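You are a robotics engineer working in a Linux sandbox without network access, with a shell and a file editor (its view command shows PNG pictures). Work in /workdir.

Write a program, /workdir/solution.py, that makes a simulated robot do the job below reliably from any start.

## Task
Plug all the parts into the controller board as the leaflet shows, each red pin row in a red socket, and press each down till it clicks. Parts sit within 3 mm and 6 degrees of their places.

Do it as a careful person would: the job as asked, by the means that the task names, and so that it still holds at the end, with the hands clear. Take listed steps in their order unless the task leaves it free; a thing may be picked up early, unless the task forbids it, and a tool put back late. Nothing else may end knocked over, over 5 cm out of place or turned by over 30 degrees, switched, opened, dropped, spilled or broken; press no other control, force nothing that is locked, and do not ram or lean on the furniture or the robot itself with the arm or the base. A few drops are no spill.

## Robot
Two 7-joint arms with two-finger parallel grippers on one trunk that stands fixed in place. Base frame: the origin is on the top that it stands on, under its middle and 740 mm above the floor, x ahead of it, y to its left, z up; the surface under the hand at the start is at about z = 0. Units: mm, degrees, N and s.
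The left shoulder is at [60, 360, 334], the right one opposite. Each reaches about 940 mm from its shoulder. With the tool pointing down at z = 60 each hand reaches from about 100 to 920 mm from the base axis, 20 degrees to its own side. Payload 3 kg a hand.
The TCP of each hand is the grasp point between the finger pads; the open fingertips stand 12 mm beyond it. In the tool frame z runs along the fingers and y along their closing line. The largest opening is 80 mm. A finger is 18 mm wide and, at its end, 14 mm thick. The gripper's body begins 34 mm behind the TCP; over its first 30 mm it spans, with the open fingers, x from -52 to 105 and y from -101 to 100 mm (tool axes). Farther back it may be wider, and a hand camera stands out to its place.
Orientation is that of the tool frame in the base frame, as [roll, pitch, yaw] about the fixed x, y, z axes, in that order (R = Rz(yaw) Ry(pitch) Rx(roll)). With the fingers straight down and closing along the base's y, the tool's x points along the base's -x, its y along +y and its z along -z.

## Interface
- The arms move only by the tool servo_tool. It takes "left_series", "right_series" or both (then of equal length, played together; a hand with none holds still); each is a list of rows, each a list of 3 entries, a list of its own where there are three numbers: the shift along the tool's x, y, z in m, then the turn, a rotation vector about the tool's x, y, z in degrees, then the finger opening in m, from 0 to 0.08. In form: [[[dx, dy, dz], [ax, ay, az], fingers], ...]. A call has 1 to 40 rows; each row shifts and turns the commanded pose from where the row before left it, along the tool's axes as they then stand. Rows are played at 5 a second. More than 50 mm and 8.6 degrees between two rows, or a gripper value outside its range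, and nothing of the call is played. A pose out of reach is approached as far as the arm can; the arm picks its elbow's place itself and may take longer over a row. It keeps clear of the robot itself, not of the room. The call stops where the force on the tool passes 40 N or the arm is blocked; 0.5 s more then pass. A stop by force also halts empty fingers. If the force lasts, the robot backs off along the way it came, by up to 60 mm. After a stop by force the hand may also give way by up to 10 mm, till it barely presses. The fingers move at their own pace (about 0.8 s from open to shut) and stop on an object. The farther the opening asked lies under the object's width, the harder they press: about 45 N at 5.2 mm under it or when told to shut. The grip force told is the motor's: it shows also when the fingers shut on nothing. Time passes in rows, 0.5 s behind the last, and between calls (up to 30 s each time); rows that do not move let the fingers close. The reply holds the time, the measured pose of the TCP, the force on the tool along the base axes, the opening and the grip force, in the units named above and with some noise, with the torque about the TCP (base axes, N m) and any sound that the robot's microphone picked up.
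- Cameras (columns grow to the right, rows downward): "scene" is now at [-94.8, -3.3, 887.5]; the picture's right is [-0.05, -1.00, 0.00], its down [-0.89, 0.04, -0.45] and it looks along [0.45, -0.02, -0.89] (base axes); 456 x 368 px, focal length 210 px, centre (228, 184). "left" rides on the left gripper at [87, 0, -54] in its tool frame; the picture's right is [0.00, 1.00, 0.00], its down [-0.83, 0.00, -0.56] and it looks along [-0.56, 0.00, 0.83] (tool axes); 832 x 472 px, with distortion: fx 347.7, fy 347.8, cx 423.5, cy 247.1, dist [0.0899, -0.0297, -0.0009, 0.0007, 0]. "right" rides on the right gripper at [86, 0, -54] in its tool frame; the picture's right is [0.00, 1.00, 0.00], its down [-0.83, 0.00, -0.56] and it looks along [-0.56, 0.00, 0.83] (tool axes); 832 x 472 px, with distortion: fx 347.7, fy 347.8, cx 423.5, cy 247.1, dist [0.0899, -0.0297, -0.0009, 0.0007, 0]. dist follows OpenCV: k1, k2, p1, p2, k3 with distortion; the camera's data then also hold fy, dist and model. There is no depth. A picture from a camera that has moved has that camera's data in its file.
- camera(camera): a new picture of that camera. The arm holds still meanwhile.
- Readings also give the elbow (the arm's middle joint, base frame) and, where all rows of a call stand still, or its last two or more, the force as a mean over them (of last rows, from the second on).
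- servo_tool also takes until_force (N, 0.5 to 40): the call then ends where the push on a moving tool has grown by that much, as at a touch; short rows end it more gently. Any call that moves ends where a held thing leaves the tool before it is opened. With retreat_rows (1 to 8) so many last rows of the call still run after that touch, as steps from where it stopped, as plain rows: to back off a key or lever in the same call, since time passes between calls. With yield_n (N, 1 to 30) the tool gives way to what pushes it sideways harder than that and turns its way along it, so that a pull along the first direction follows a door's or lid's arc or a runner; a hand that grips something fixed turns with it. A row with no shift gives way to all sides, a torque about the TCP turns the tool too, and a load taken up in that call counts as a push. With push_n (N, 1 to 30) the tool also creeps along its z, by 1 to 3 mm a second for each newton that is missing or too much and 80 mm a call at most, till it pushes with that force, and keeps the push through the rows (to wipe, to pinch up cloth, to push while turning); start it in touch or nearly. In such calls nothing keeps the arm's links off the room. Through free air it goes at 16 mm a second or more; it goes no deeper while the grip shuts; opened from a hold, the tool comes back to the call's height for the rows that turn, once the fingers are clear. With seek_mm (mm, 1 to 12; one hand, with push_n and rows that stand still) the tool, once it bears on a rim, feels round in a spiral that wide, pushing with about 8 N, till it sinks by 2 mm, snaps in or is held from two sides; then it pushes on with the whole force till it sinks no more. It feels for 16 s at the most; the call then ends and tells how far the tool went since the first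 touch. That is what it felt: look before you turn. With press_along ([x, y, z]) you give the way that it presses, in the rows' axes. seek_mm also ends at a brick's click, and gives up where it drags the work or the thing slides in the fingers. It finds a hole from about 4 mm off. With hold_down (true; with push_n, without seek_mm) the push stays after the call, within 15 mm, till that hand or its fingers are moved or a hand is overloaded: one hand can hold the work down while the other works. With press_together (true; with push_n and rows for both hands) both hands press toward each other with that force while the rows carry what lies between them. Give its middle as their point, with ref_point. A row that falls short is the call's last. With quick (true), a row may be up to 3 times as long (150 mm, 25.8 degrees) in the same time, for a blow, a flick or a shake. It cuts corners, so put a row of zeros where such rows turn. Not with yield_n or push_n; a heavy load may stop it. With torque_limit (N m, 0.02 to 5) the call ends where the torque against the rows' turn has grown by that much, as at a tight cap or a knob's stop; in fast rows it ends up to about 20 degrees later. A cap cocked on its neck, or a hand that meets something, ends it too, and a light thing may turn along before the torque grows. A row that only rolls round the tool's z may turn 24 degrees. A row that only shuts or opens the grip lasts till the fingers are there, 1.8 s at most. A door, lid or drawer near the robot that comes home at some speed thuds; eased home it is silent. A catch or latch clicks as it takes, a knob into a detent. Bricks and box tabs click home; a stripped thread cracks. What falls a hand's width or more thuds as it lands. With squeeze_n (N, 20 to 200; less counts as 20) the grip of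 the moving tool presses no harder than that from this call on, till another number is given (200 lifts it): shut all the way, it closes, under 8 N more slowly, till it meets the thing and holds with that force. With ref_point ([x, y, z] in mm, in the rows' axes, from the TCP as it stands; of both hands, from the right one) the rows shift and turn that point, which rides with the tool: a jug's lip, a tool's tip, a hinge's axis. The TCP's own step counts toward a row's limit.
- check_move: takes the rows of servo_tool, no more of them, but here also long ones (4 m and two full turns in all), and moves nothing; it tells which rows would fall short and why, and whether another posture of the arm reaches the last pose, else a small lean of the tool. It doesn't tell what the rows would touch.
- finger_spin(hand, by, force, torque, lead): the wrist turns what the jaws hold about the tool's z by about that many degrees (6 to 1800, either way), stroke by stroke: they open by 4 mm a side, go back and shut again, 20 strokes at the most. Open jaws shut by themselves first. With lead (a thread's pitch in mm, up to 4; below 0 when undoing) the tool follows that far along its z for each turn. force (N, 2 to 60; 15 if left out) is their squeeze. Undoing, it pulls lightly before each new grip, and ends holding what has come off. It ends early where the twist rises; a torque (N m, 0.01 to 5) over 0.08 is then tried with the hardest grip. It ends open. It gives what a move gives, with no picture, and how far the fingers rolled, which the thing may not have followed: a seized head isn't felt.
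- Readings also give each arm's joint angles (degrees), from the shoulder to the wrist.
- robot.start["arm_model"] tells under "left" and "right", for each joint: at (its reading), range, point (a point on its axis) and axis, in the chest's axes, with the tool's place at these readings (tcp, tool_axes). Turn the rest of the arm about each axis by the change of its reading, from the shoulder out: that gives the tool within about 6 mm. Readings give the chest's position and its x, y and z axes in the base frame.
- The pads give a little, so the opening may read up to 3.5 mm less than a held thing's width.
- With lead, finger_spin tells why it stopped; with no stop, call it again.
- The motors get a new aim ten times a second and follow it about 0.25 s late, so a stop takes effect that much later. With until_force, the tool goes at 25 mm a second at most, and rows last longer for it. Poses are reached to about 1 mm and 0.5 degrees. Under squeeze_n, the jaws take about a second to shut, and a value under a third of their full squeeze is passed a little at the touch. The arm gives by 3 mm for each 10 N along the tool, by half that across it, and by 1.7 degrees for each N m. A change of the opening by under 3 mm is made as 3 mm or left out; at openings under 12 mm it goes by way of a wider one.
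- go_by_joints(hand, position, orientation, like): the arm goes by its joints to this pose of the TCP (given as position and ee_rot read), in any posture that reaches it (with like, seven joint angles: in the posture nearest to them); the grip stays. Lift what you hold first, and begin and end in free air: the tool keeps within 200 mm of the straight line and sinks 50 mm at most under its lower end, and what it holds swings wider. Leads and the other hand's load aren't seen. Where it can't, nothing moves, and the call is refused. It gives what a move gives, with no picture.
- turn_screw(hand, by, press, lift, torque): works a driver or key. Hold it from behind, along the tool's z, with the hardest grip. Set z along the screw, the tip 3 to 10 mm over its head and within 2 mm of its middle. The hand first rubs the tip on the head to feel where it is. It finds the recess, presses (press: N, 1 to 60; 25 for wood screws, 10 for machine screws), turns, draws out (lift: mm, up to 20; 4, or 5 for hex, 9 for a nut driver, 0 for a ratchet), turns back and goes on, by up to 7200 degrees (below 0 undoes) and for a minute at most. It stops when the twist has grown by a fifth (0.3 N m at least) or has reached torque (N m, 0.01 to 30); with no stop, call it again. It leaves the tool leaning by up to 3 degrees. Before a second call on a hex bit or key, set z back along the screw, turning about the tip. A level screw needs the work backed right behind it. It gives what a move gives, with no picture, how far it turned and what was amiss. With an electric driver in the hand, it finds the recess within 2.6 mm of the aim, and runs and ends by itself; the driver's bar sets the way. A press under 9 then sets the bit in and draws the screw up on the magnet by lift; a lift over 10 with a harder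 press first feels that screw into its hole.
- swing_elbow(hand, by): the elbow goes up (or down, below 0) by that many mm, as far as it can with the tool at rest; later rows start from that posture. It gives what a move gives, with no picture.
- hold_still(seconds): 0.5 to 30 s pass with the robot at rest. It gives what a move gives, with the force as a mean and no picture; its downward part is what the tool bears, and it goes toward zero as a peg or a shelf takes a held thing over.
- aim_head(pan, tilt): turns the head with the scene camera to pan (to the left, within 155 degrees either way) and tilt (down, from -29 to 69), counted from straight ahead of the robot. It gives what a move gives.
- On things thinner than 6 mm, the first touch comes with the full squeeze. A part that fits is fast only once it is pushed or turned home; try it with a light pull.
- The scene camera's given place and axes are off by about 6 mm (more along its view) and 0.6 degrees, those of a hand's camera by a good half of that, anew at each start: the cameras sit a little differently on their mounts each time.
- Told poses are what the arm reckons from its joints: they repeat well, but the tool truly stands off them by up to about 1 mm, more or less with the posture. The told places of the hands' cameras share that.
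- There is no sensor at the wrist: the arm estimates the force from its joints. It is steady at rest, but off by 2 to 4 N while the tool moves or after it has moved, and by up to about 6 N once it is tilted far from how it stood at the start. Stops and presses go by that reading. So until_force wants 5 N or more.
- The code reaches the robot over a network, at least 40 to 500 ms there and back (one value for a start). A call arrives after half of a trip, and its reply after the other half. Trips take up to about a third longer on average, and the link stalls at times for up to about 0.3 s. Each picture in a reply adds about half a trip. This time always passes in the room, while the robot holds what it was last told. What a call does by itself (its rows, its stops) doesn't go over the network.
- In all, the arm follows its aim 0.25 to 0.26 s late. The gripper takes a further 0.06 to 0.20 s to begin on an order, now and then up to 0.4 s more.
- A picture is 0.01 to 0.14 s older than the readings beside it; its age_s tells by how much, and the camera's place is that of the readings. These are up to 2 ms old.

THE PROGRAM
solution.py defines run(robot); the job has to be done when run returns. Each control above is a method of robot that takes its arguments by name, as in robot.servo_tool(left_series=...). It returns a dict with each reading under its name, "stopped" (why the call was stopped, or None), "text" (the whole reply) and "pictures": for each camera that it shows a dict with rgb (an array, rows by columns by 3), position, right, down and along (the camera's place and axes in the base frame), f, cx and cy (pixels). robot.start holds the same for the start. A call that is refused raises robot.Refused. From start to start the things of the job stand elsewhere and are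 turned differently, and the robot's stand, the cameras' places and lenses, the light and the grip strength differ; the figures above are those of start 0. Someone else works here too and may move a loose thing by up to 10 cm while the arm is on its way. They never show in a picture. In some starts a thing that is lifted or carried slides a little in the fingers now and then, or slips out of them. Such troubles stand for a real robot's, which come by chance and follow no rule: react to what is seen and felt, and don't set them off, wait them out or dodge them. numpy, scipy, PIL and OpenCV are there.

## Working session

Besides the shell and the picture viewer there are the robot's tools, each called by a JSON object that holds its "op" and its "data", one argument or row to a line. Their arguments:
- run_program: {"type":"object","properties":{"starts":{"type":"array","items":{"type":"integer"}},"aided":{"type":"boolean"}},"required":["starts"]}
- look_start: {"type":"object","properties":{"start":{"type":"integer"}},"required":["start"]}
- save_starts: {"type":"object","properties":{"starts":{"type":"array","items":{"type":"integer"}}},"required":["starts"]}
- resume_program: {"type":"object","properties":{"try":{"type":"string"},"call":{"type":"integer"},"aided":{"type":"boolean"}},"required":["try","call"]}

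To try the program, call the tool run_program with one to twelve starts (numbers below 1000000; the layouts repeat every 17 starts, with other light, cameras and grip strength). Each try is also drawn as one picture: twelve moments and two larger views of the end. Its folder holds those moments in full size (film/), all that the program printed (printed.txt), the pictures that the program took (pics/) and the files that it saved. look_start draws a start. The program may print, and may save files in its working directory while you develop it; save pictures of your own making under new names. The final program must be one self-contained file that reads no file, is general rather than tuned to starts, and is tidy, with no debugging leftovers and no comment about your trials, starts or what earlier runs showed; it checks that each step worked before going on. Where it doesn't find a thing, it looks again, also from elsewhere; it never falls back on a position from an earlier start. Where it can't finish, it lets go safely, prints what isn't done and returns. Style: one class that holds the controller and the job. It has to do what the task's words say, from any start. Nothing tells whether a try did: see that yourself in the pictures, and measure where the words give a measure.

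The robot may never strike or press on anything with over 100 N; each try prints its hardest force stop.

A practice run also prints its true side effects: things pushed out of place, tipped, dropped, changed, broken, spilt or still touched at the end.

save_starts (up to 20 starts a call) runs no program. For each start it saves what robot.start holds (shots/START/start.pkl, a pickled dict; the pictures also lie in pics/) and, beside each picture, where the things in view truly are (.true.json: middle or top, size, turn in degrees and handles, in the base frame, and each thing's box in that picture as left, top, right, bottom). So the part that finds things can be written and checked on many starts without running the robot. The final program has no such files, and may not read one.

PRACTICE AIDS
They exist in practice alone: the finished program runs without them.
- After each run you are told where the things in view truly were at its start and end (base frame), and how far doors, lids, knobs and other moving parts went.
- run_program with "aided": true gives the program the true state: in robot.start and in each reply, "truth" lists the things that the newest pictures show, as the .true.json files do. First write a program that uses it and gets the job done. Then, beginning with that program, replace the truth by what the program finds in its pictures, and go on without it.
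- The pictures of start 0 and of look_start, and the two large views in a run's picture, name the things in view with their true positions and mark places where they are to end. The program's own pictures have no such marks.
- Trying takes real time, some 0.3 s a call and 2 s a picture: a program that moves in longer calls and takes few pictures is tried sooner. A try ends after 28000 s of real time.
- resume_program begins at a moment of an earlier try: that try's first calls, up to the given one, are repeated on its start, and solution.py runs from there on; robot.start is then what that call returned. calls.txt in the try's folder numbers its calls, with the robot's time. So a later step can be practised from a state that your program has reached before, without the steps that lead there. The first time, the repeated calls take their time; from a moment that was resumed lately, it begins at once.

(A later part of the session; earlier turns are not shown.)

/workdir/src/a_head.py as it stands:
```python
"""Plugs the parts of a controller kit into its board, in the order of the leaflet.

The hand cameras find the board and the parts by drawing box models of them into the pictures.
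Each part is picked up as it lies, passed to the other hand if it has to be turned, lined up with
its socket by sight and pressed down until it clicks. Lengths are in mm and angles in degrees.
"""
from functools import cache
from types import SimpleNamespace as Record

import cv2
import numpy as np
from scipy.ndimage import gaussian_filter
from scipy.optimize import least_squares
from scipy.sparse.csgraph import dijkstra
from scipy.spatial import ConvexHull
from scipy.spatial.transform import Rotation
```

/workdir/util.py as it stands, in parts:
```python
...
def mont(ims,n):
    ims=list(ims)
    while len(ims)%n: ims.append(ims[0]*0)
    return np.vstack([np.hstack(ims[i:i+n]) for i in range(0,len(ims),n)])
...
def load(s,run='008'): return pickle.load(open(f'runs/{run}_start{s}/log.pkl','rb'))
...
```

```bash
cd /workdir && cat src/d_vision.py; cat util.py; cat t3.py; cat build.py
```

```text
# ---------------------------------------------------------------------------------------------
# Seeing: a shape is drawn as a camera would see it and moved until drawing and picture agree
# ---------------------------------------------------------------------------------------------
def told_pose(picture):
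    u, _, v = np.linalg.svd(np.array([picture["right"], picture["down"], picture["along"]]).T)
    return pose(u @ v, picture["position"])


def read_lens(picture):
    """A camera's matrix, its distortion and the ray of each of its pixels."""
    height, width = picture["rgb"].shape[:2]
    K = np.array([[picture["f"], 0, picture["cx"]], [0, picture.get("fy", picture["f"]), picture["cy"]], [0, 0, 1]])
    dist = np.array(picture.get("dist", np.zeros(5)), float)
    flat = cv2.undistortPointsIter(grid(range(height), range(width))[:, None, ::-1].copy(), K, dist, None, None,
                                   (cv2.TERM_CRITERIA_COUNT, 20, 0)).reshape(height, width, 2)
    return Record(K=K, dist=dist, size=np.array([width, height]), light=np.zeros(3, np.float32),
                  rays=np.dstack([flat, np.ones((height, width))]).astype(np.float32))


def project(view, points):
    """Pixels (..., 2) of points in the base frame."""
    local = (points - view.pose[:3, 3].astype(points.dtype)) @ view.pose[:3, :3].astype(points.dtype)
    depth = np.maximum(local[..., 2], 1)
    x, y = local[..., 0] / depth, local[..., 1] / depth
    (k1, k2, p1, p2, k3), K = view.lens.dist.tolist(), view.lens.K.tolist()
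    r = np.minimum(x * x + y * y, 2.2)
    radial = 1 + r * (k1 + r * (k2 + r * k3))
    return np.stack([(x * radial + 2 * p1 * x * y + p2 * (r + 2 * x * x)) * K[0][0] + K[0][2],
                     (y * radial + p1 * (r + 2 * y * y) + 2 * p2 * x * y) * K[1][1] + K[1][2]], -1)


def blur(image, sigma):
    return cv2.GaussianBlur(image, (0, 0), sigma, borderType=cv2.BORDER_REPLICATE) if sigma else image


def spread(image, weight, sigma):
    """The image's local mean over the weighted pixels."""
    return (blur(image * weight[..., None], sigma) + 1e-4 * image) / (blur(weight, sigma) + 1e-4)[..., None]


def cut(view, points, border, around, fine=2):
    """The piece of a picture near some points, with the known things `around` drawn into it."""
    points = points.reshape(-1, 3)
    pixels = project(view, points)
    scale = view.lens.K[0, 0] / max((points.mean(0) - view.pose[:3, 3]) @ view.pose[:3, 2], 50)
    border = 4 + border * scale
    low = np.maximum(pixels.min(0) - border, 0).astype(int)
    high = np.minimum(pixels.max(0) + border + 1, view.lens.size).astype(int)
    if (high - low < 8).any():
        return None
    j, i = np.meshgrid(*(np.arange(n * fine, dtype=np.float32) for n in high - low))
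    slant = lambda k: ((k % fine + 0.5) / fine - 0.5) / fine
    u, v = (j + 0.5) / fine - 0.5 + slant(i), (i + 0.5) / fine - 0.5 - slant(j)
    rays = cv2.remap(view.lens.rays, u + int(low[0]), v + int(low[1]), cv2.INTER_LINEAR,
                     borderMode=cv2.BORDER_REPLICATE)
    window = np.s_[low[1]:high[1], low[0]:high[0]]
    patch = Record(view=view, low=low, fine=fine, window=window, image=view.image[window], rays=rays,
                   scale=scale, tones=None, layers={})
    around = joined((np.eye(4), around), (np.eye(4), view.robot))
    patch.hidden, face = draw(patch, around.boxes)
    patch.expected = np.where(face >= 0, around.colour[face // 3], ANY)
    return patch


def cuts(views, points, border, around, fine=2):
    return [patch for patch in (cut(view, points, border, around, fine) for view in views) if patch]


def draw(patch, boxes):
    """The depth along each ray and the face that it meets: 3 x the box's index + the axis, or -1."""
    view, shape = patch.view, patch.rays.shape[:2]
    depth, face = np.full(shape, np.inf, np.float32), np.full(shape, -1, np.int32)
    points = corners(boxes)
    ahead = (points - view.pose[:3, 3]) @ view.pose[:3, 2]
    pixels = (project(view, points) - patch.low + 0.5) * patch.fine
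    pad = 2 + 0.03 * np.ptp(pixels, axis=1).max(-1, keepdims=True) + 1e4 * (ahead.min(1, keepdims=True) < 5)
    low, high = (np.clip(p, 0, shape[::-1]).astype(int) for p in (pixels.min(1) - pad, pixels.max(1) + pad))
    axes = (boxes[:, :3] @ view.pose[:3, :3]).astype(np.float32)
    eye = np.einsum("nij,nj->ni", boxes[:, :3], view.pose[:3, 3] - boxes[:, 3]).astype(np.float32)
    half = boxes[:, 4].astype(np.float32)
    for k in np.nonzero((high > low).all(1) & (ahead.max(1) > 5))[0]:
        window = np.s_[low[k, 1]:high[k, 1], low[k, 0]:high[k, 0]]
        rays = patch.rays[window]
        slope = 1 / (axes[k] @ rays.reshape(-1, 3).T + np.float32(1e-9)).reshape((3,) + rays.shape[:2])
        middle, reach = -eye[k, :, None, None] * slope, half[k, :, None, None] * np.abs(slope)
        enter = middle - reach
        t = enter.max(0)
        hit = (t < (middle + reach).min(0)) & (t < depth[window]) & (t > 5)
        np.copyto(depth[window], t, where=hit)
        np.copyto(face[window], 3 * k + (enter[1] == t) + 2 * ((enter[2] == t) & (enter[1] != t)), where=hit)
    return depth, face


def paint(patch, shape, T):
    """Draw a shape with each kind of face in the colour that the picture shows there."""
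    size, fine = patch.image.shape[1::-1], patch.fine
    shrink = lambda a: cv2.resize(a.astype(np.float32), size, interpolation=cv2.INTER_AREA)
    grow = lambda a: cv2.resize(a, None, fx=fine, fy=fine, interpolation=cv2.INTER_NEAREST)
    depth, face = draw(patch, placed(T, shape.boxes))
    covered = (patch.hidden < depth - 1) & (face >= 0)
    label = np.where((face >= 0) & ~covered, shape.group[face // 3] * 3 + face % 3 + 1, 0)
    cover = shrink(label > 0)
    behind = spread(patch.image, (blur(cover, 1.0) < 0.1).astype(np.float32), 2.0)
    count, flat = np.maximum(np.bincount(label.ravel()), 1), label.ravel()
    colours, drawn = np.zeros((len(count), 3), np.float32), 0
    for _ in range(3):
        miss = grow(patch.image - drawn).reshape(-1, 3)
        colours += np.stack([np.bincount(flat, c) for c in miss.T], -1) / count[:, None]
        colours[0] = 0
        drawn = blur(shrink(colours.take(label, 0)) + behind * (1 - cover)[..., None], 0.8)
    front = shrink(cv2.erode(np.where(label > 0, depth, 1e4), np.ones((4 * fine + 1,) * 2, np.uint8)))
    foreign = np.where(patch.expected == ANY, patch.hidden, np.inf)
    near = foreign.reshape(size[1], fine, size[0], fine).min((1, 3)) < front
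    usable = (front < 2e3) & (blur(near.astype(np.float32) * (front < 2e3), 1.0) < 0.05)
    return Record(drawn=drawn, front=front, usable=usable, cover=cover, label=label, face=face, colours=colours)


def pull(patch, shape, T, smear):
    """The normal equations for a small move of the shape in its own frame."""
    view, art = patch.view, paint(patch, shape, T)
    drawn, use = blur(art.drawn, smear), art.usable
    miss = blur(patch.image, smear) - drawn
    miss -= spread(miss, use.astype(np.float32), 3 + 2 * smear)
    slope = np.stack(np.gradient(drawn, axis=(1, 0)), -1)[use]
    rays, front = view.lens.rays[patch.window][use], art.front[use][:, None]
    to_camera = inverse(view.pose) @ T
    points = carry(inverse(to_camera), rays * front)
    flow = np.stack([to_camera[k, :3] - rays[:, k:k + 1] * to_camera[2, :3] for k in (0, 1)], 1)
    flow *= view.lens.K[0, 0] / front[..., None]
    J = slope @ np.concatenate([flow, np.cross(points[:, None], flow)], -1)
    miss = miss[use]
    tolerance = 0.02 + 0.6 * np.linalg.norm(slope, axis=(1, 2))
    weight = 1 / (tolerance ** 2 + (miss ** 2).sum(1))
    weighted = (J * weight[:, None, None]).reshape(-1, 6)
    return weighted.T @ J.reshape(-1, 6), -weighted.T @ miss.ravel()


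def align(shape, patches, T, mm, degrees, axes=np.eye(3), smears=(1, 0.5, 0.5, 0, 0), expected=None):
    """Refine a shape's pose by its edges; mm and degrees tell how far off the expected pose may be."""
    expected = T if expected is None else expected
    into = axes.T @ expected[:3, :3]
    A = np.block([[into, -into @ np.cross(np.eye(3), shape.middle)], [np.zeros((3, 3)), into]])
    A = A * (5 / np.r_[np.broadcast_to(mm, 3), np.radians(np.broadcast_to(degrees, 3))])[:, None]
    for smear in smears:
        H, g = A.T @ A, -A.T @ A @ untwist(inverse(expected) @ T)
        for patch in patches:
            h, pulled = pull(patch, shape, T, smear)
            H, g = H + h, g + pulled
        step = 1.25 * np.linalg.solve(H, g)
        T = T @ twist(step / max(1, np.linalg.norm(step[:3]) / 2.5, np.linalg.norm(step[3:]) / 0.15))
    return T


def even_light(patch, expected):
    """The patch's picture with the light's tint and the shadows taken out, as told by the ground."""
    plain, lens = expected <= COLOUR["foam"], patch.view.lens
    gain = np.log((patch.image + 0.02) / (PAINTS[expected * plain] + 0.02))
    fits = plain & (np.ptp(gain - lens.light, axis=-1) < 0.35)
    usual = np.median(gain[fits], 0) if fits.sum() > 300 else lens.light
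    if fits.sum() > 30000:
        lens.light = usual
    gain -= usual
    weight = (plain & (np.ptp(gain, axis=-1) < 0.15) & (np.abs(gain.mean(-1)) < 0.9)).astype(np.float32)
    small = cv2.resize(np.dstack([gain * weight[..., None], weight]), None, fx=0.25, fy=0.25,
                       interpolation=cv2.INTER_AREA)
    small = cv2.resize(blur(small, max(1, 1.5 * patch.scale)), expected.shape[::-1])
    return (patch.image + 0.02) / np.exp(usual + small[..., :3] / (small[..., 3:] + 0.01)) - 0.02


def evidence(patch, colours, smear=0.0):
    """For each of the colours and each pixel, how much likelier that colour is than what should be there."""
    likeness = likeness_table()
    if patch.tones is None:
        expected = patch.expected[::patch.fine, ::patch.fine]
        reach = np.ones((2 * int(0.8 * patch.scale + 1.5) + 1,) * 2, np.uint8)
        patch.tones = tone_bins(even_light(patch, expected))
        patch.usual = np.full(expected.shape, -2.3, np.float32)
        for k in np.unique(expected):
            usual = likeness[k].take(patch.tones)
            if k == COLOUR["foam"]:
                usual = np.maximum(usual, likeness[COLOUR["black"]].take(patch.tones) - 2)
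            near = cv2.dilate((expected == k).astype(np.uint8), reach) > 0
            np.maximum(patch.usual, usual, out=patch.usual, where=near)
    key = (tuple(colours), smear)
    if key not in patch.layers:
        patch.layers[key] = np.array([blur(np.clip(likeness[k].take(patch.tones) - patch.usual, -3, 3),
                                           smear * patch.scale) for k in colours])
    return patch.layers[key]


WAYS = sphere_points(240)


def glimpse(shape, way):
    """Evenly spread points of a shape as it looks along one of WAYS: places, colours, area of each."""
    if way not in shape.glimpses:
        count, axes = 120 if shape.size.max() < 100 else 1200, facing(WAYS[way])
        flat = corners(shape.boxes).reshape(-1, 3) @ axes
        steps = np.arange(5 * count)[:, None] * [0.7548777, 0.5698403, 0] % 1
        origins = (flat.min(0) + steps * np.ptp(flat, axis=0) - [0, 0, 1]) @ axes.T
        t, which = first_hit(origins, WAYS[way], shape.boxes)
        hit = np.nonzero(np.isfinite(t))[0]
        area = len(hit) / len(t) * np.ptp(flat, axis=0)[:2].prod() / count
        hit = np.resize(hit, count)
        shape.glimpses[way] = ((origins[hit] + t[hit, None] * WAYS[way]).astype(np.float32),
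                               shape.tint[which[hit]], area)
    return shape.glimpses[way]


def glimpses(shape, view, T):
    """For each of the poses T, the points of the shape that the camera sees, their colours and area."""
    toward = np.einsum("ni,nij->nj", carry(T, shape.middle[None])[:, 0] - view.pose[:3, 3], T[:, :3, :3])
    ways, index = np.unique((toward @ WAYS.T).argmax(1), return_inverse=True)
    points, colours, area = (np.array(v)[index] for v in zip(*(glimpse(shape, way) for way in ways)))
    return carry(T.astype(np.float32), points), colours, area


def sighted(patch, points):
    """The rows and columns of points in a patch, and which of the points are in sight."""
    view, (height, width) = patch.view, patch.image.shape[:2]
    u, v = np.moveaxis(np.rint(project(view, points) - patch.low).astype(int), -1, 0)
    depth = (points - view.pose[:3, 3]) @ view.pose[:3, 2]
    inside = (u >= 0) & (v >= 0) & (u < width) & (v < height) & (depth > 20)
    u, v = u * inside, v * inside
    return v, u, inside & (depth < patch.hidden[v * patch.fine, u * patch.fine] + 1.5)


def rate(shape, patches, T, smear):
    """A quick score for each of many poses: the evidence under the shape's points, times their area."""
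    if len(T) > 1500:
        return np.concatenate([rate(shape, patches, some, smear) for some in np.array_split(T, len(T) // 1000 + 1)])
    scores = np.zeros(len(T))
    for patch in patches:
        view, layers = patch.view, evidence(patch, shape.palette, smear)
        points, colours, area = glimpses(shape, view, T)
        v, u, seen = sighted(patch, points)
        scores += (layers[colours, v, u] * seen).sum(1) * area
    return scores


def climb(shape, patches, T, mm, degrees, smears, axes=np.eye(3), tries=40):
    """Improve each of the poses by ever smaller random steps along and about the axes; the best come first."""
    random = np.random.default_rng(0)
    steps = np.r_[np.broadcast_to(mm, 3), np.radians(np.broadcast_to(degrees, 3))]
    for k, smear in enumerate(smears):
        noise = random.normal(size=(len(T), tries, 6)) * steps * 0.65 ** k * (random.random((len(T), tries, 6)) < 0.6)
        noise[:, 0] = 0
        frame = pose(axes, carry(T, shape.middle[None]))
        trials = frame @ twist(noise.reshape(-1, 6)).reshape(len(T), tries, 4, 4) @ inverse(frame) @ T[:, None]
        scores = rate(shape, patches, trials.reshape(-1, 4, 4), smear).reshape(len(T), tries)
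        order = np.argsort(-scores.max(1))
        T = trials[order, scores.argmax(1)[order]]
    return T


def distinct(T, mm, degrees, count):
    """The first few of the poses that differ from all before them."""
    kept = []
    while len(T) and len(kept) < count:
        kept.append(T[0])
        off, turned = apart(T, T[0])
        T = T[(off > mm) | (turned > degrees)]
    return np.array(kept)


def judge(shape, patches, T):
    """A pose's full score, the mean evidence on the shape, the share of it in sight, and the spill round it."""
    score = area = whole = spill = rim = 1e-6
    for patch in patches:
        layers, fine = evidence(patch, shape.palette), patch.fine
        depth, face = draw(patch, placed(T, shape.boxes))
        v, u = np.nonzero((face >= 0) & (depth < patch.hidden + 1))
        each = 1 / (patch.scale * fine) ** 2
        score += layers[shape.tint[face[v, u] // 3], v // fine, u // fine].sum() * each
        area += len(v) * each
        _, colours, sizes = glimpses(shape, patch.view, T[None])
        whole += sizes[0] * colours.size
        away = cv2.distanceTransform((face[::fine, ::fine] < 0).astype(np.uint8), cv2.DIST_L2, 3)
        ring = (away > 1.5 + 0.7 * patch.scale) & (away < 1.5 + 3.5 * patch.scale)
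        spill += np.maximum(layers[:, ring].max(0), 0).sum()
        rim += ring.sum()
    return Record(pose=T, score=score, mean=score / area, seen=area / whole, spill=spill / rim)


TURNS = (facing(sphere_points(90))[:, None] @ turn("z", np.arange(0, 360, 20))).reshape(-1, 3, 3)
HALF_TURNS = pose(np.array([np.eye(3), turn("z", 180), turn("x", 180), turn("y", 180)]))


def about(shape, T, moves):
    """The poses T with the shape moved about its own middle."""
    return (T[..., None, :, :] @ shift(*shape.middle) @ moves @ shift(*-shape.middle)).reshape(-1, 4, 4)


def middle_of(kind, T):
    return T[..., :3, :3] @ kind.shape.middle + T[..., :3, 3]


def rests(kind):
    """The poses in which a part can lie on a level floor at height 0, with its middle over the origin."""
    if kind.rests is None:
        weight = kind.hull[:, 4].prod(1) @ kind.hull[:, 3] / kind.hull[:, 4].prod(1).sum()
        faces, found = ConvexHull(corners(kind.hull).reshape(-1, 3)).equations, []
        for face in faces:
            foot = weight - (face[:3] @ weight + face[3]) * face[:3]
            if (faces[:, :3] @ foot + faces[:, 3]).max() < 0.02 and all(
                    angle(face[:3] @ kind.twins[:, :3, :3], -T[2, :3]).min() > 4 for T in found):
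                rot = facing(-face[:3]).T
                found.append(pose(rot, np.r_[-(rot @ kind.shape.middle)[:2], -face[3]]))
        kind.rests = np.array(found)
    return kind.rests


def floor_heights(points, ground):
    """The height of the ground under points (..., 2)."""
    above = np.concatenate([points, np.full(points.shape[:-1] + (1,), 100.0)], -1)
    return 100 - first_hit(above, -UP, ground)[0]


def refine(kind, patches, T, level):
    """Fit a part's edges; one that lies level on a floor can only slide and spin."""
    doubts = ((3, 3, 0.5), (1, 1, 10)) if level else (3, 10)
    found = judge(kind.shape, patches, align(kind.shape, patches, T, *doubts))
    if len(kind.twins) == 1:
        flipped = judge(kind.shape, patches, found.pose @ HALF_TURNS[1])
        found, flipped = sorted([found, flipped], key=lambda one: -one.score)
        found.margin = found.score - flipped.score
    found.level = level
    return found


def search_level(kind, patches, spot, ground):
    """The likeliest poses of a part that lies flat near a spot, or is stuck upright into the foam."""
    shape, T = kind.shape, []
    for floor in np.unique(np.round(floor_heights(spot[:2] + grid((-9, 0, 9), (-9, 0, 9)), ground))):
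        T += list(shift(z=floor) @ rests(kind)) + [shift(*-shape.middle[:2], floor)] * int(floor == FOAM)
    step = shape.size.max() / 8 + 1
    moves = grid((-step, 0, step), (-step, 0, step), np.arange(0, 360, 12))
    T = (pose(turn("z", moves[:, 2]), moves * [1, 1, 0] + [*spot[:2], 0])[:, None] @ np.array(T)).reshape(-1, 4, 4)
    T = distinct(T[np.argsort(-rate(shape, patches, T, 1.5))[:600]], 6, 14, 24)
    T = climb(shape, patches, T, (step, step, 0), (0, 0, 7), (1.5, 0.7, 0.7, 0.3, 0.3), tries=24)
    return [refine(kind, patches, start, True) for start in distinct(T, 2, 8, 3)]


def search_free(kind, patches, middles):
    """The likeliest poses, however turned, of a part whose middle lies near one of the given points."""
    shape = kind.shape
    T = (pose(TURNS, np.asarray(middles)[:, None]) @ shift(*-shape.middle)).reshape(-1, 4, 4)
    T = distinct(T[np.argsort(-rate(shape, patches, T, 1.5))[:1500]], 6, 28, 24)
    T = climb(shape, patches, T, 2 + shape.size.max() / 20, 12, (1.5, 1.5, 0.7, 0.7))
    T = climb(shape, patches, about(shape, distinct(T, 4, 20, 5), HALF_TURNS), 1.5, 7, (0.7, 0.7, 0.3, 0.3))
    return [refine(kind, patches, start, False) for start in distinct(T, 3, 15, 3)]


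def best_resting(kind, found, ground):
    """The best of the found poses, by the pictures and by whether the ground would carry the part so."""
    for one in found:
        gaps = box_gaps(placed(one.pose, kind.hull), ground)
        in_foam = one.pose[2, 2] > 0.98 and one.pose[2, 3] > FOAM - 2
        sunk = -gaps[:kind.solid if in_foam else None].min()
        amiss = max(0, sunk - 1.2) + max(0, gaps.min() - 1.2)
        one.worth = one.score - abs(one.score) * (0.05 * min(amiss, 8) + 0.05 * (not one.level))
    return max(found, key=lambda one: one.worth)


def search(kind, patches, spot, ground):
    """The likeliest pose of a part that lies near a spot."""
    found = search_level(kind, patches, spot, ground)
    middles = [spot, middle_of(kind, max(found, key=lambda one: one.score).pose) + 2 * UP]
    return best_resting(kind, found + search_free(kind, patches, middles), ground)
import numpy as np,cv2,pickle
def proj(p,X):
    X=np.atleast_2d(X); R=np.array([p['right'],p['down'],p['along']])
    c=(X-p['position'])@R.T; x,y=c[:,0]/c[:,2],c[:,1]/c[:,2]
    if 'dist' in p:
        k1,k2,p1,p2,k3=p['dist']; r=x*x+y*y; f=1+k1*r+k2*r*r+k3*r**3
        x,y=x*f+2*p1*x*y+p2*(r+2*x*x),y*f+p1*(r+2*y*y)+2*p2*x*y
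    return np.c_[x*p['f']+p['cx'],y*p.get('fy',p['f'])+p['cy']]
def mont(ims,n):
    ims=list(ims)
    while len(ims)%n: ims.append(ims[0]*0)
    return np.vstack([np.hstack(ims[i:i+n]) for i in range(0,len(ims),n)])
exec(open('src/a_head.py').read()+open('src/b_geom.py').read())
def load(s,run='008'): return pickle.load(open(f'runs/{run}_start{s}/log.pkl','rb'))
def rect(p,M,z,x0,x1,y0,y1,res=6,lines=10):
    u=np.arange(x0,x1,1/res); v=np.arange(y1,y0,-1/res); U,V=np.meshgrid(u,v)
    uv=proj(p,carry(M,np.stack([U,V,U*0+z],-1).reshape(-1,3))).reshape(U.shape+(2,)).astype(np.float32)
    im=cv2.remap(p['rgb'],uv[...,0],uv[...,1],cv2.INTER_CUBIC)[...,::-1].copy()
    im=(255*(im/255.)**.65).astype(np.uint8)
    if lines:
        for g in range(-400,401,lines):
            x=int((g-x0)*res); y=int((y1-g)*res)
            cv2.line(im,(x,0),(x,8),(0,255,255),1); cv2.line(im,(0,y),(8,y),(0,255,255),1)
            cv2.putText(im,str(g),(x-8,20),0,.35,(0,255,255)); cv2.putText(im,str(g),(10,y+3),0,.35,(0,255,255))
            for k in range(-400,401,lines): cv2.circle(im,(x,int((y1-k)*res)),1,(255,255,255),-1)
    return im
exec(open('src/c_colours.py').read()+open('src/d_vision.py').read()); I4=np.eye(4)
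_lens={}
def mkview(l,err=None):
    p=l['pic']; key=(p['f'],p['cx'],p['cy'])
    if key not in _lens: _lens[key]=read_lens(p)
    B=placed(l['tool'],hand_boxes(l['width'])[:6]); B[:,4]+=1.5
    return Record(lens=_lens[key],pose=told_pose(p)@(np.eye(4) if err is None else err),image=p['rgb'].astype(np.float32)/255,robot=shaped(B),softness=0.8,hand=l['hand'],tool=l['tool'])
def show(v,shape,T,zoom=3,side=True,size=None,around=None):
    around=around or TABLE
    p=cut(v,corners(placed(T,shape.boxes)),3,around)
    if p is None: return np.zeros((size,size*(1+side),3),np.uint8)
    a=paint(p,shape,T)
    ims=[p.image,a.drawn*(0.6+0.4*a.usable[...,None])]
    if size:
        n=max(p.image.shape[:2]); zoom=size/n
        ims=[cv2.copyMakeBorder(i.astype(np.float32),0,n-i.shape[0],0,n-i.shape[1],0) for i in ims]
    ims=[cv2.resize(i.astype(np.float32),None,fx=zoom,fy=zoom,interpolation=cv2.INTER_CUBIC) if not size else cv2.resize(i,(size,size),interpolation=cv2.INTER_CUBIC) for i in ims]
    if not side:
        q=cut(v,corners(placed(T,shape.boxes)),3,around,fine=int(np.ceil(zoom))); d,f=draw(q,placed(T,shape.boxes))
        lab=np.where((f>=0)&(d<q.hidden),shape.group[f//3]*3+f%3+1,0).astype(np.float32)
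        lab=cv2.resize(lab,None,fx=zoom/q.fine,fy=zoom/q.fine,interpolation=cv2.INTER_NEAREST)
        e=(np.diff(lab,axis=0)[:,1:]!=0)|(np.diff(lab,axis=1)[1:]!=0); e=e[:ims[0].shape[0],:ims[0].shape[1]]
        w=ims[0][:e.shape[0],:e.shape[1]]; w[e]=w[e]*.5+np.array([0,.5,.5]); ims=ims[:1]
    return (np.clip(np.hstack(ims),0,1)**.75*255).astype(np.uint8)[::-1,::-1,::-1].copy()
CAL=pickle.load(open('cal.pkl','rb'))
def world(s,D): return joined((I4,TABLE),(D['mat'],TRAY),(CAL[s]['B'],BOARD))
def part_groups(s):
    D=load(s); W=world(s,D); G={}; truth=D['log'][-1]['truth']
    for l in D['log']:
        if l['kind']!='part': continue
        t=min([t for t in l['truth'] if t['name']==l['name']],key=lambda t:np.linalg.norm(np.subtract(t['centre'],l['target'])))
        if np.linalg.norm(np.subtract(t['centre'],l['target']))>2: print('moved',s,l['name'],l['target'],t['centre']); continue
        G.setdefault(tuple(l['target']),Record(s=s,name=l['name'],views=[],around=W,ground=np.vstack([TABLE.boxes,placed(D['mat'],TRAY.boxes)]),centre=np.array(t['centre']),truth=t)).views.append(mkview(l,CAL[s][l['hand']]))
    return list(G.values())
KN={'stepper driver':DRIVER,'processor module':PROCESSOR,'card reader':CARD,'display module':DISPLAY,'heater relay':RELAY,'red fuse':RED_FUSE,'blue fuse':BLUE_FUSE,'short terminal plug':SHORT_PLUG,'long terminal plug':LONG_PLUG,'menu knob':KNOB}
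def shape_for(name): return KN[name].shape
from util import *
import time,multiprocessing as mp
likeness_table()
cv2.setNumThreads(1)
def one(s):
    out=[]
    for i,g in enumerate(part_groups(s)):
        S=shape_for(g.name); t=time.time(); c=g.centre+np.random.default_rng(i).normal(0,1.5,3)
        p=cuts(g.views,corners(box(c,[np.linalg.norm(S.size)]*3)[None]*[[1],[1],[1],[1],[.8]]),3,g.around)
        F=[search(KN[g.name],p,c,g.ground)]; T=F[0].pose
        yaw=np.degrees(np.arctan2(T[1,0],T[0,0]))
        out.append((s,i,g.name,T,f"{s} {i} {g.name[:9]} n{len(p)} d{np.round(carry(T,S.middle)-g.centre,1)} tilt {angle(T[:3,2],np.array([0,0,1.])):.0f}/{g.truth['tilt']} yaw {yaw:.0f}/{g.truth['yaw']:.0f} L{int(F[0].level)} sc {F[0].score:.0f} mg {getattr(F[0],'margin',0):.0f} m{F[0].mean:.1f} sp{F[0].spill:.2f} {time.time()-t:.1f}s",
          np.hstack([show(v,S,T,side=False,size=150,around=g.around) for v in (g.views*2)[:2]])))
    return out
with mp.Pool(2) as pool: R=sum(pool.map(one,(0,1,4,8,9,12,13,14),1),[])
R.sort(key=lambda r:r[2]); open('t3.log','w').write('\n'.join(r[4] for r in R))
for r in R: cv2.putText(r[5],f'{r[0]}.{r[1]}',(2,12),0,.45,(0,255,255))
cv2.imwrite('pics/t.png',mont([r[5] for r in R],6)); pickle.dump([r[:4] for r in R],open('t3.pkl','wb'))
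import sys
parts=sys.argv[1:]
src=''
for p in parts:
    src+=open(p).read().rstrip('\n')+'\n\n\n'
open('solution.py','w').write(src.rstrip('\n')+'\n')
compile(src,'solution.py','exec')
```

```bash
cd /workdir && cat e4.py; cat base.py | head -60; cat he.py; cat ff.py
```

```text
import pickle,time
def told_pose(p):
    u,_,v=np.linalg.svd(np.array([p['right'],p['down'],p['along']]).T); return pose(u@v,p['position'])
class Dev(Assembler):
    def scenery(s):
        M,L=s.mat,s.leaflet
        return np.vstack([[box((300,0,-50),(1200,3000,100))],placed(M,np.array([box((0,0,22),(610,250,44)),box((472,180,30),(210,130,62)),box((0,560,400),(3000,100,800)),box((-850,0,400),(100,3000,800))])),
            placed(L,np.array([box((0,-27,131),(424,6,300),turn('x',-27))]))])
    def snap(s,h,**tag):
        r=s.robot.camera(camera=h); p=r['pictures'][h]
        s.log.append(dict(hand=h,pic=p,tool=s.tool(h),width=s.width(h),truth=r.get('truth'),q=s.joints(h),**tag)); return r
    def view(s,h,target,dist,az,el,tol=20,**tag):
        G=grid(az+np.array([-tol,0,tol]),np.unique(np.minimum(el+np.array([0,10]),90)),(-30,0,30),(dist,dist+25))
        Rc=turn('z',G[:,0])@turn('y',G[:,1]-90)@np.array([[0,1,0],[1,0,0],[0,0,-1.]]).T@turn('z',G[:,2])
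        T=pose(Rc,np.array(target)-Rc[:,:,2]*G[:,3:])@inverse(s.mount[h])
        q,c=s.postures(h,T,s.load(h),s.scenery(),gap=10)
        c=c+np.abs(G[:,0]-az)/15+(G[:,1]-el)/8+np.abs(G[:,2])/20+(G[:,3]-dist)/10
        k=np.argmin(c)
        if c[k]>16: print('no view',h,target,az,el,c[k]); return
        t=s.reading['time']
        if not s.travel(h,q[k]): print('no way',h,np.round(s.joints(h)),np.round(q[k]),s.reading['stopped']); return
        if np.abs(s.joints(h)-q[k]).max()>5: print('other posture',np.round(q[k]),s.joints(h))
        return s.snap(h,target=target,**tag)

SPEC={'stepper driver':(6,90,9,4.8,[(-79.5,45),(-44,45),(-8.5,45),(27,45)]),
 'card':(6,0,24,.8,[(-13,5.3)]),'processor':(6,0,18,.8,[(-68,5.3)]),'display':(6,0,36,.8,[(-50,-39)]),
 'heater relay':(7,0,26,9,[(78.5,45)]),'red fuse':(6.5,90,6,1.5,[(23,5)]),'blue fuse':(6.5,90,6,1.5,[(52,5)]),
 'short':(7,0,13,2,[(86.5,5),(86.5,-42.5)]),'long':(7,0,13,2,[(49.5,-42.5)]),'knob':(0,90,19,3,[(11,-42.5)])}
def run(robot):
    s=Dev(robot); s.log=[]; t0=time.time(); out=open('dbg.txt','w')
    def note(*a): print(*a,file=out,flush=True)
    tr=robot.start['truth']; N={t['name']:t for t in tr}
    L=N['controller leaflet']; s.leaflet=pose(turn('z',L['yaw']),L['centre'][:2]+[0])
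    c=np.array(N['yellow duster']['centre'])+[-180,472,0] if 'yellow duster' in N else np.array(N['controller board']['centre'])
    s.mat=M=pose(turn('z',-90),[c[0],c[1],0])
    for h in HANDS:
        sd=SIDE[h]; s.fingers(h,0)
        s.view(h,carry(M,(-230*sd,50,10)),250,0,85,kind='survey')
        s.view(h,carry(M,(-230*sd,-50,10)),250,-60*sd,85,kind='survey')
    tr=s.log[-1]['truth']; B=[t for t in tr if t['name']=='controller board'][0]
    s.mat=M=pose(turn('z',B['yaw']),B['centre'][:2]+[0])
    tr=[t for t in tr if max(t.get('size',[999]))<90]
    for t in tr: note(t)

    def st(h,goal):
        r=s.reading; d=(inverse(goal)@s.tool(h)); w=np.degrees(untwist(d)[3:]); F=goal[:3,:3].T@(np.array(r.get(h+'_mean force') or r[h+'_force'])-F0)
        return f'[{d[0,3]:.1f} {d[1,3]:.1f} {-d[2,3]:.1f} F {F[0]:.0f} {F[1]:.0f} {-F[2]:.0f}]'
    todo=[t for t in tr if t['tilt']<1 and (abs(t['yaw']+90)>20) and t['name'][:4] in('card','step','proc')]
    for t in todo:
        key=[k for k in SPEC if k in t['name']][0]; pin,ax,w,tip,places=SPEC[key]
        h='left' if t['centre'][1]>c[1] else 'right'
        P=pose(turn('z',t['yaw']),t['centre'][:2]+[t['foot_top_z'][0]+pin])
        tests={'card':[(0,24,0,1,200),(0,24,0,0,200),(0,24,0,1,20),(90,26,0,1,200),(0,24,1,0,200),(0,24,-1,0,200)],
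               'step':[(90,9,0,1,200),(90,9,0,0,200),(90,9,1.5,0,200),(90,9,-1.5,0,200),(0,12,0,1,200)],'proc':[(0,18,0,1,200),(90,44,0,1,200)]}[t['name'][:4]]
        for ax,w,dy,relax,sq in tests:
            G=np.array([pose(turn('z',ax+a)@DOWN,(0,0,tip+TIP)) for a in (0,180)])
            q1,c1=s.postures(h,shift(z=45)@P@G,s.load(h,w+12),s.scenery()); i=np.argmin(c1)
            if not np.isfinite(c1[i]): continue
            A=P@G[i]@shift(y=dy); s.fingers(h,w+12)
            if not s.travel(h,q1[i]): note('no way'); continue
            s.glide(h,shift(z=10)@A); s.glide(h,A,pace=5); s.settle(h,A); F0=np.array(s.reading[h+'_force'])
            s.fingers(h,0,squeeze_n=sq); line=st(h,A)
            if relax: s.glide(h,s.tool(h),rest=2); line+=st(h,A)
            B=s.aim[h]; line+=' lift '
            for z in (1,2,3.5,5,8):
                s.glide(h,shift(z=z)@B,pace=3); line+=st(h,A)
                if s.reading[h+'_force'][2]-F0[2]<-9: break
            else: z=99
            if z<99:
                line+=' wiggle '
                for dx,dy_ in ((1.5,0),(-1.5,0),(0,1.5),(0,-1.5)):
                    s.glide(h,shift(z=z)@B@shift(dx,dy_),pace=3); line+=st(h,A)
            note(t['name'][:5],ax,dy,relax,sq,'w',s.width(h),line)
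            s.glide(h,B,pace=3,until_force=10); s.fingers(h,w+10); s.glide(h,shift(z=45)@A)
    print(s.reading['time'])
import numpy as np, pickle, json
from scipy.spatial.transform import Rotation as Rot
CAM_P=np.array([87.,0,-54]); CAM_R=np.array([[0,1,0],[-0.828,0,-0.5606],[-0.5606,0,0.828]]).T
DOWN=np.diag([-1.,1,-1])
def rz(a): return Rot.from_euler('z',a,degrees=True).as_matrix()
def ry(a): return Rot.from_euler('y',a,degrees=True).as_matrix()
def rx(a): return Rot.from_euler('x',a,degrees=True).as_matrix()
class B:
    def __init__(s,robot):
        s.r=robot; s.last=robot.start; s.log=[]
        s.grip={'left':80,'right':80}
    def pose(s,h):
        return np.array(s.last[h+'_position'],float),Rot.from_euler('xyz',s.last[h+'_ee_rot'],degrees=True).as_matrix()
    def rows(s,h,p,R,step=40,turn=8,start=None):
        p0,R0=start or s.pose(h)
        rv=Rot.from_matrix(R0.T@R).as_rotvec()
        n=int(max(1,np.ceil(np.linalg.norm(p-p0)/step),np.ceil(np.degrees(np.linalg.norm(rv))/turn)))
        out=[];Rk=R0
        for k in range(n):
            out.append([(Rk.T@(p-p0)/n/1000).tolist(),np.degrees(rv/n).tolist(),s.grip[h]/1000])
            Rk=Rk@Rot.from_rotvec(rv/n).as_matrix()
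        return out
    def move(s,h,p,R,step=40,**kw):
        rows=s.rows(h,np.array(p,float),R,step)
        for i in range(0,len(rows),40):
            s.last=s.r.servo_tool(**{h+'_series':rows[i:i+40]},**kw)
            if s.last['stopped']: print('STOP',s.last['stopped']); break
        q,Q=s.pose(h)
        if np.linalg.norm(q-p)>3: print(h,'t',s.last['time'],'err',np.round(q-p,1),round(np.degrees(Rot.from_matrix(Q.T@R).magnitude()),2),s.last[h+'_joint angles'],s.last[h+'_force'],list(s.last['pictures']))
    def look(s,h,target,dist,yaw=0,tilt=0):
        # camera looks at the target; tilt 0 = straight down, >0 forwards
        Rc=rz(yaw)@ry(-tilt)@np.array([[0,1,0],[1,0,0],[0,0,-1.]]).T
        R=Rc@CAM_R.T; c=np.array(target,float)-Rc[:,2]*dist
        s.move(h,c-R@CAM_P,R)
        return s.pic(h)
    def pic(s,h):
        r=s.r.camera(camera=h); s.log.append({**s.last,**r}); return r['pictures'][h]
    def cam(s,h,c,target,up=(0,0,1)):
        c=np.array(c,float); a=np.array(target,float)-c; a/=np.linalg.norm(a)
        d=np.array(up,float); d=d-a*(d@a); d/=np.linalg.norm(d)
        Rc=np.array([np.cross(d,a),d,a]).T
        R=Rc@CAM_R.T
        s.move(h,c-R@CAM_P,R)
        return s.pic(h)
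from fit import *
from scipy.optimize import least_squares
cv2.setNumThreads(1)
P=pickle.load(open('bp.pkl','rb')); S=board(P)
def one(s):
    D=load(s); out=[]
    for l in D['log']:
        if l['kind']!='board': continue
        v=mkview(l); M=D['mat']; t=time.time(); p=cuts([v],corners(placed(M,S.boxes)),20,joined((I4,TABLE),(M,shaped(KIT.boxes[:3],KIT.colour[:3]))))
        T0=climb(S,p,np.array([M]*3),(4,4,3),(.2,.2,1),(3,3,1.5,1.5,.7,.7))[0]
        T,H=align(S,p,T0,(2,2,1,1,.5,.5,0,0,0,0),firmness=(0.01,)*3+(1,)*3); j=judge(S,p,T); print(s,np.round(untwist(inverse(T0@shift(z=25))@T@shift(z=25))*[1,1,1,57,57,57],1),round(j.mean,2),round(time.time()-t,1)); out.append((l['hand'],v.pose,T,H))
    return s,D['mat'],out
if __name__=='__main__':
    with mp.Pool(2) as pool: R=pool.map(one,(0,1,4,8,9,12,13,14),1)
    pickle.dump(R,open('he.pkl','wb'))
    def res(x,show=False):
        r=[]; sc,z=x[:2]
        for k,(s,M,obs) in enumerate(R):
            y=x[2+15*k:17+15*k]; B=M@twist([y[0],y[1],z,0,0,y[2]/200])
            for h,C,T,H in obs:
                e=y[3:9] if h=='left' else y[9:]; X=inverse(C)@T@shift(z=25); X[:3,3]*=1+sc/100
                d=untwist(inverse(B@shift(z=25))@C@twist(e*[1,1,1,1/300,1/300,1/300])@X); r.append(d/[.5,.5,.5,.002,.002,.002])
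            r.append(y[3:]/[3,3,3,1.8,1.8,1.8,3,3,3,1.8,1.8,1.8])
            if show: print(s,np.round(y,1))
        return np.concatenate(r)
    o=least_squares(res,np.zeros(2+15*len(R)),loss='soft_l1'); r=res(o.x,True); print('scale%,z',o.x[:2],np.sqrt(np.mean(r**2)))
    J=o.jac; print(np.sqrt(np.diag(np.linalg.inv(J.T@J)))[:2]); print(np.round(r[:36].reshape(-1,6),1))
    pickle.dump({s:dict(B=M@twist([y[0],y[1],o.x[1],0,0,y[2]/200]),left=twist(y[3:9]*[1,1,1,1/300,1/300,1/300]),right=twist(y[9:]*[1,1,1,1/300,1/300,1/300])) for (s,M,_),y in zip(R,o.x[2:].reshape(-1,15))},open('cal.pkl','wb'))
from fit import *
cv2.setNumThreads(1)
C=pickle.load(open('cal.pkl','rb')); G=[]
FP.update(y0=1.7,pt=10,bt=15,z1=9.5,bz1=9.5)
def mask(w):
    B=placed(shift(y=w/2),np.array([box((0,17.5,-14),(21,14,20),turn('x',28)),box((0,0,2),(17,5,13))]))
    return shaped(np.vstack([B,placed(pose(turn('z',180)),B)]))
for s in C:
    st=load(s)['start']
    for h in ('left','right'):
        tool=pose(Rotation.from_euler('xyz',st[h+'_ee_rot'],degrees=True).as_matrix(),st[h+'_position'])
        v=mkview(dict(pic=st['pictures'][h],tool=tool,width=80,hand=h),C[s][h]); v.pose=inverse(tool)@v.pose; v.robot=mask(80)
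        G.append(Record(views=[v],T=I4,around=shaped(box((0,0,-900),(1,1,1))[None])))

FP.update(y0=1.5,pt=10,bt=15.2,z1=9.2,bz1=9.5,hx=9.3,bx=9.2)
S=pads(FP,80); E=[]; rnd=np.random.default_rng(1)
for g in G:
    T0=shift(*rnd.normal(0,3,3)); p=cuts(g.views,corners(S.boxes),12,g.around)
    T=climb(S,p,np.array([T0]*3),4,0,(3,2,1.5,1,.5,.5))[0]; a=T[:3,3].copy()
    T,H=align(S,p,T,(2,1,1,.5,.5,0,0),firmness=(.01,)*3+(1e8,)*3); E.append(np.r_[a,T[:3,3]])
E=np.array(E); print(np.round(E,1)); print(np.round(np.median(E,0),2),np.round(E.std(0),2))
```

View /workdir/start0/pics/000_scene.png

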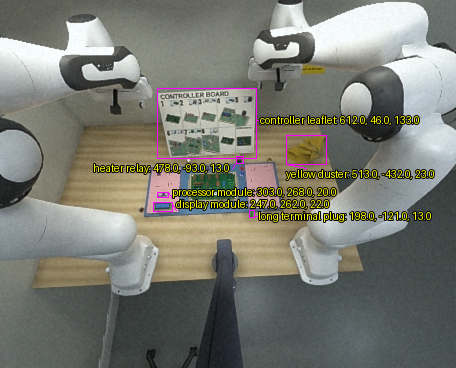

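```bash
cd /workdir && export OMP_NUM_THREADS=1 OPENBLAS_NUM_THREADS=1 && cat > v1.py <<'E'
from util import *
D=load(8); ims=[l['pic']['rgb'][::-1,::-1,::-1] for l in D['log'] if l['kind']=='survey'][:4]+[l['pic']['rgb'][::-1,::-1,::-1] for l in D['log'] if l['kind']=='board'][:2]
cv2.imwrite('pics/t.png',mont(ims,2))
for l in D['log']:
    if l['kind']!='part': print(l['kind'],l['hand'],np.round(l['pic']['position']),np.round(l['pic']['along'],2))
print(D['mat'],D['leaflet'])
for t in D['log'][-1]['truth']: print(t)
E
python3 v1.py
```

```text
survey left [403. 219. 300.] [ 0.  0. -1.]
survey left [271. 241. 299.] [ 0.04 -0.07 -1.  ]
board left [273. -10. 247.] [ 0.26  0.   -0.97]
board left [334. 121. 214.] [-0.   -0.57 -0.82]
board left [385.  18. 247.] [-0.22 -0.13 -0.97]
survey right [ 403. -240.  300.] [ 0.  0. -1.]
survey right [ 270. -263.  299.] [ 0.04  0.08 -1.  ]
board right [273.  -9. 248.] [ 0.26 -0.   -0.96]
board right [ 334. -144.  213.] [ 0.    0.57 -0.82]
board right [394. -22. 248.] [-0.25  0.04 -0.97]
[[ 1.11022302e-16  1.00000000e+00  0.00000000e+00  3.33000000e+02]
 [-1.00000000e+00  1.11022302e-16  0.00000000e+00 -1.00000000e+01]
 [ 0.00000000e+00  0.00000000e+00  1.00000000e+00  0.00000000e+00]
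 [ 0.00000000e+00  0.00000000e+00  0.00000000e+00  1.00000000e+00]] [[-1.74524064e-02  9.99847695e-01  0.00000000e+00  6.14000000e+02]
 [-9.99847695e-01 -1.74524064e-02  0.00000000e+00  3.00000000e+00]
 [ 0.00000000e+00  0.00000000e+00  1.00000000e+00  0.00000000e+00]
 [ 0.00000000e+00  0.00000000e+00  0.00000000e+00  1.00000000e+00]]
{'name': 'stepper driver', 'centre': [452.0, 6.0, 17.0], 'size': [15.0, 20.0, 22.0], 'yaw': 43.0, 'tilt': 105, 'foot_top_z': [7.0, 28.0]}
{'name': 'stepper driver', 'centre': [353.0, 190.0, 24.0], 'size': [15.0, 20.0, 22.0], 'yaw': -90.0, 'tilt': 0, 'foot_top_z': [13.0, 35.0]}
{'name': 'processor module', 'centre': [286.0, 190.0, 21.0], 'size': [44.0, 18.0, 14.0], 'yaw': 180.0, 'tilt': 0, 'foot_top_z': [14.0, 28.0]}
{'name': 'display module', 'centre': [207.0, 160.0, 16.0], 'size': [80.0, 36.0, 18.0], 'yaw': 123.0, 'tilt': 20, 'foot_top_z': [-3.0, 35.0]}
{'name': 'heater relay', 'centre': [415.0, -200.0, 28.0], 'size': [26.0, 26.0, 32.0], 'yaw': -90.0, 'tilt': 0, 'foot_top_z': [12.0, 44.0]}
{'name': 'red fuse', 'centre': [449.0, -150.0, 12.0], 'size': [6.0, 19.0, 19.0], 'yaw': -88.0, 'tilt': 87, 'foot_top_z': [9.0, 16.0]}
{'name': 'blue fuse', 'centre': [340.0, -152.0, 12.0], 'size': [6.0, 19.0, 19.0], 'yaw': -112.0, 'tilt': 87, 'foot_top_z': [9.0, 16.0]}
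{'name': 'long terminal plug', 'centre': [299.0, -203.0, 22.0], 'size': [30.0, 13.0, 20.0], 'yaw': -90.0, 'tilt': 0, 'foot_top_z': [12.0, 32.0]}
{'name': 'controller board', 'centre': [333.0, -10.0, 27.0], 'size': [220.0, 148.0, 33.0], 'yaw': -90.0, 'tilt': 0, 'foot_top_z': [10.0, 43.0]}
{'name': 'controller kit board', 'centre': [333.0, -10.0, 10.0], 'size': [610.0, 250.0, 19.0], 'yaw': -90.0, 'tilt': 0, 'foot_top_z': [0.0, 19.0]}
{'name': 'controller leaflet', 'centre': [614.0, 3.0, 133.0], 'size': [420.0, 193.0, 265.0], 'yaw': -91.0, 'tilt': 0, 'foot_top_z': [0.0, 265.0]}
{'name': 'yellow duster', 'centre': [513.0, -482.0, 23.0], 'corners': [[450.0, -421.0, 2.0], [526.0, -575.0, 6.0], [570.0, -570.0, 35.0], [515.0, -380.0, 12.0]], 'top_z': 62.0, 'own_corners': [[556.0, -460.0, 1.0], [473.0, -383.0, 1.0], [529.0, -432.0, 31.0], [515.0, -568.0, 1.0]], 'lies_open': 0.21}
```

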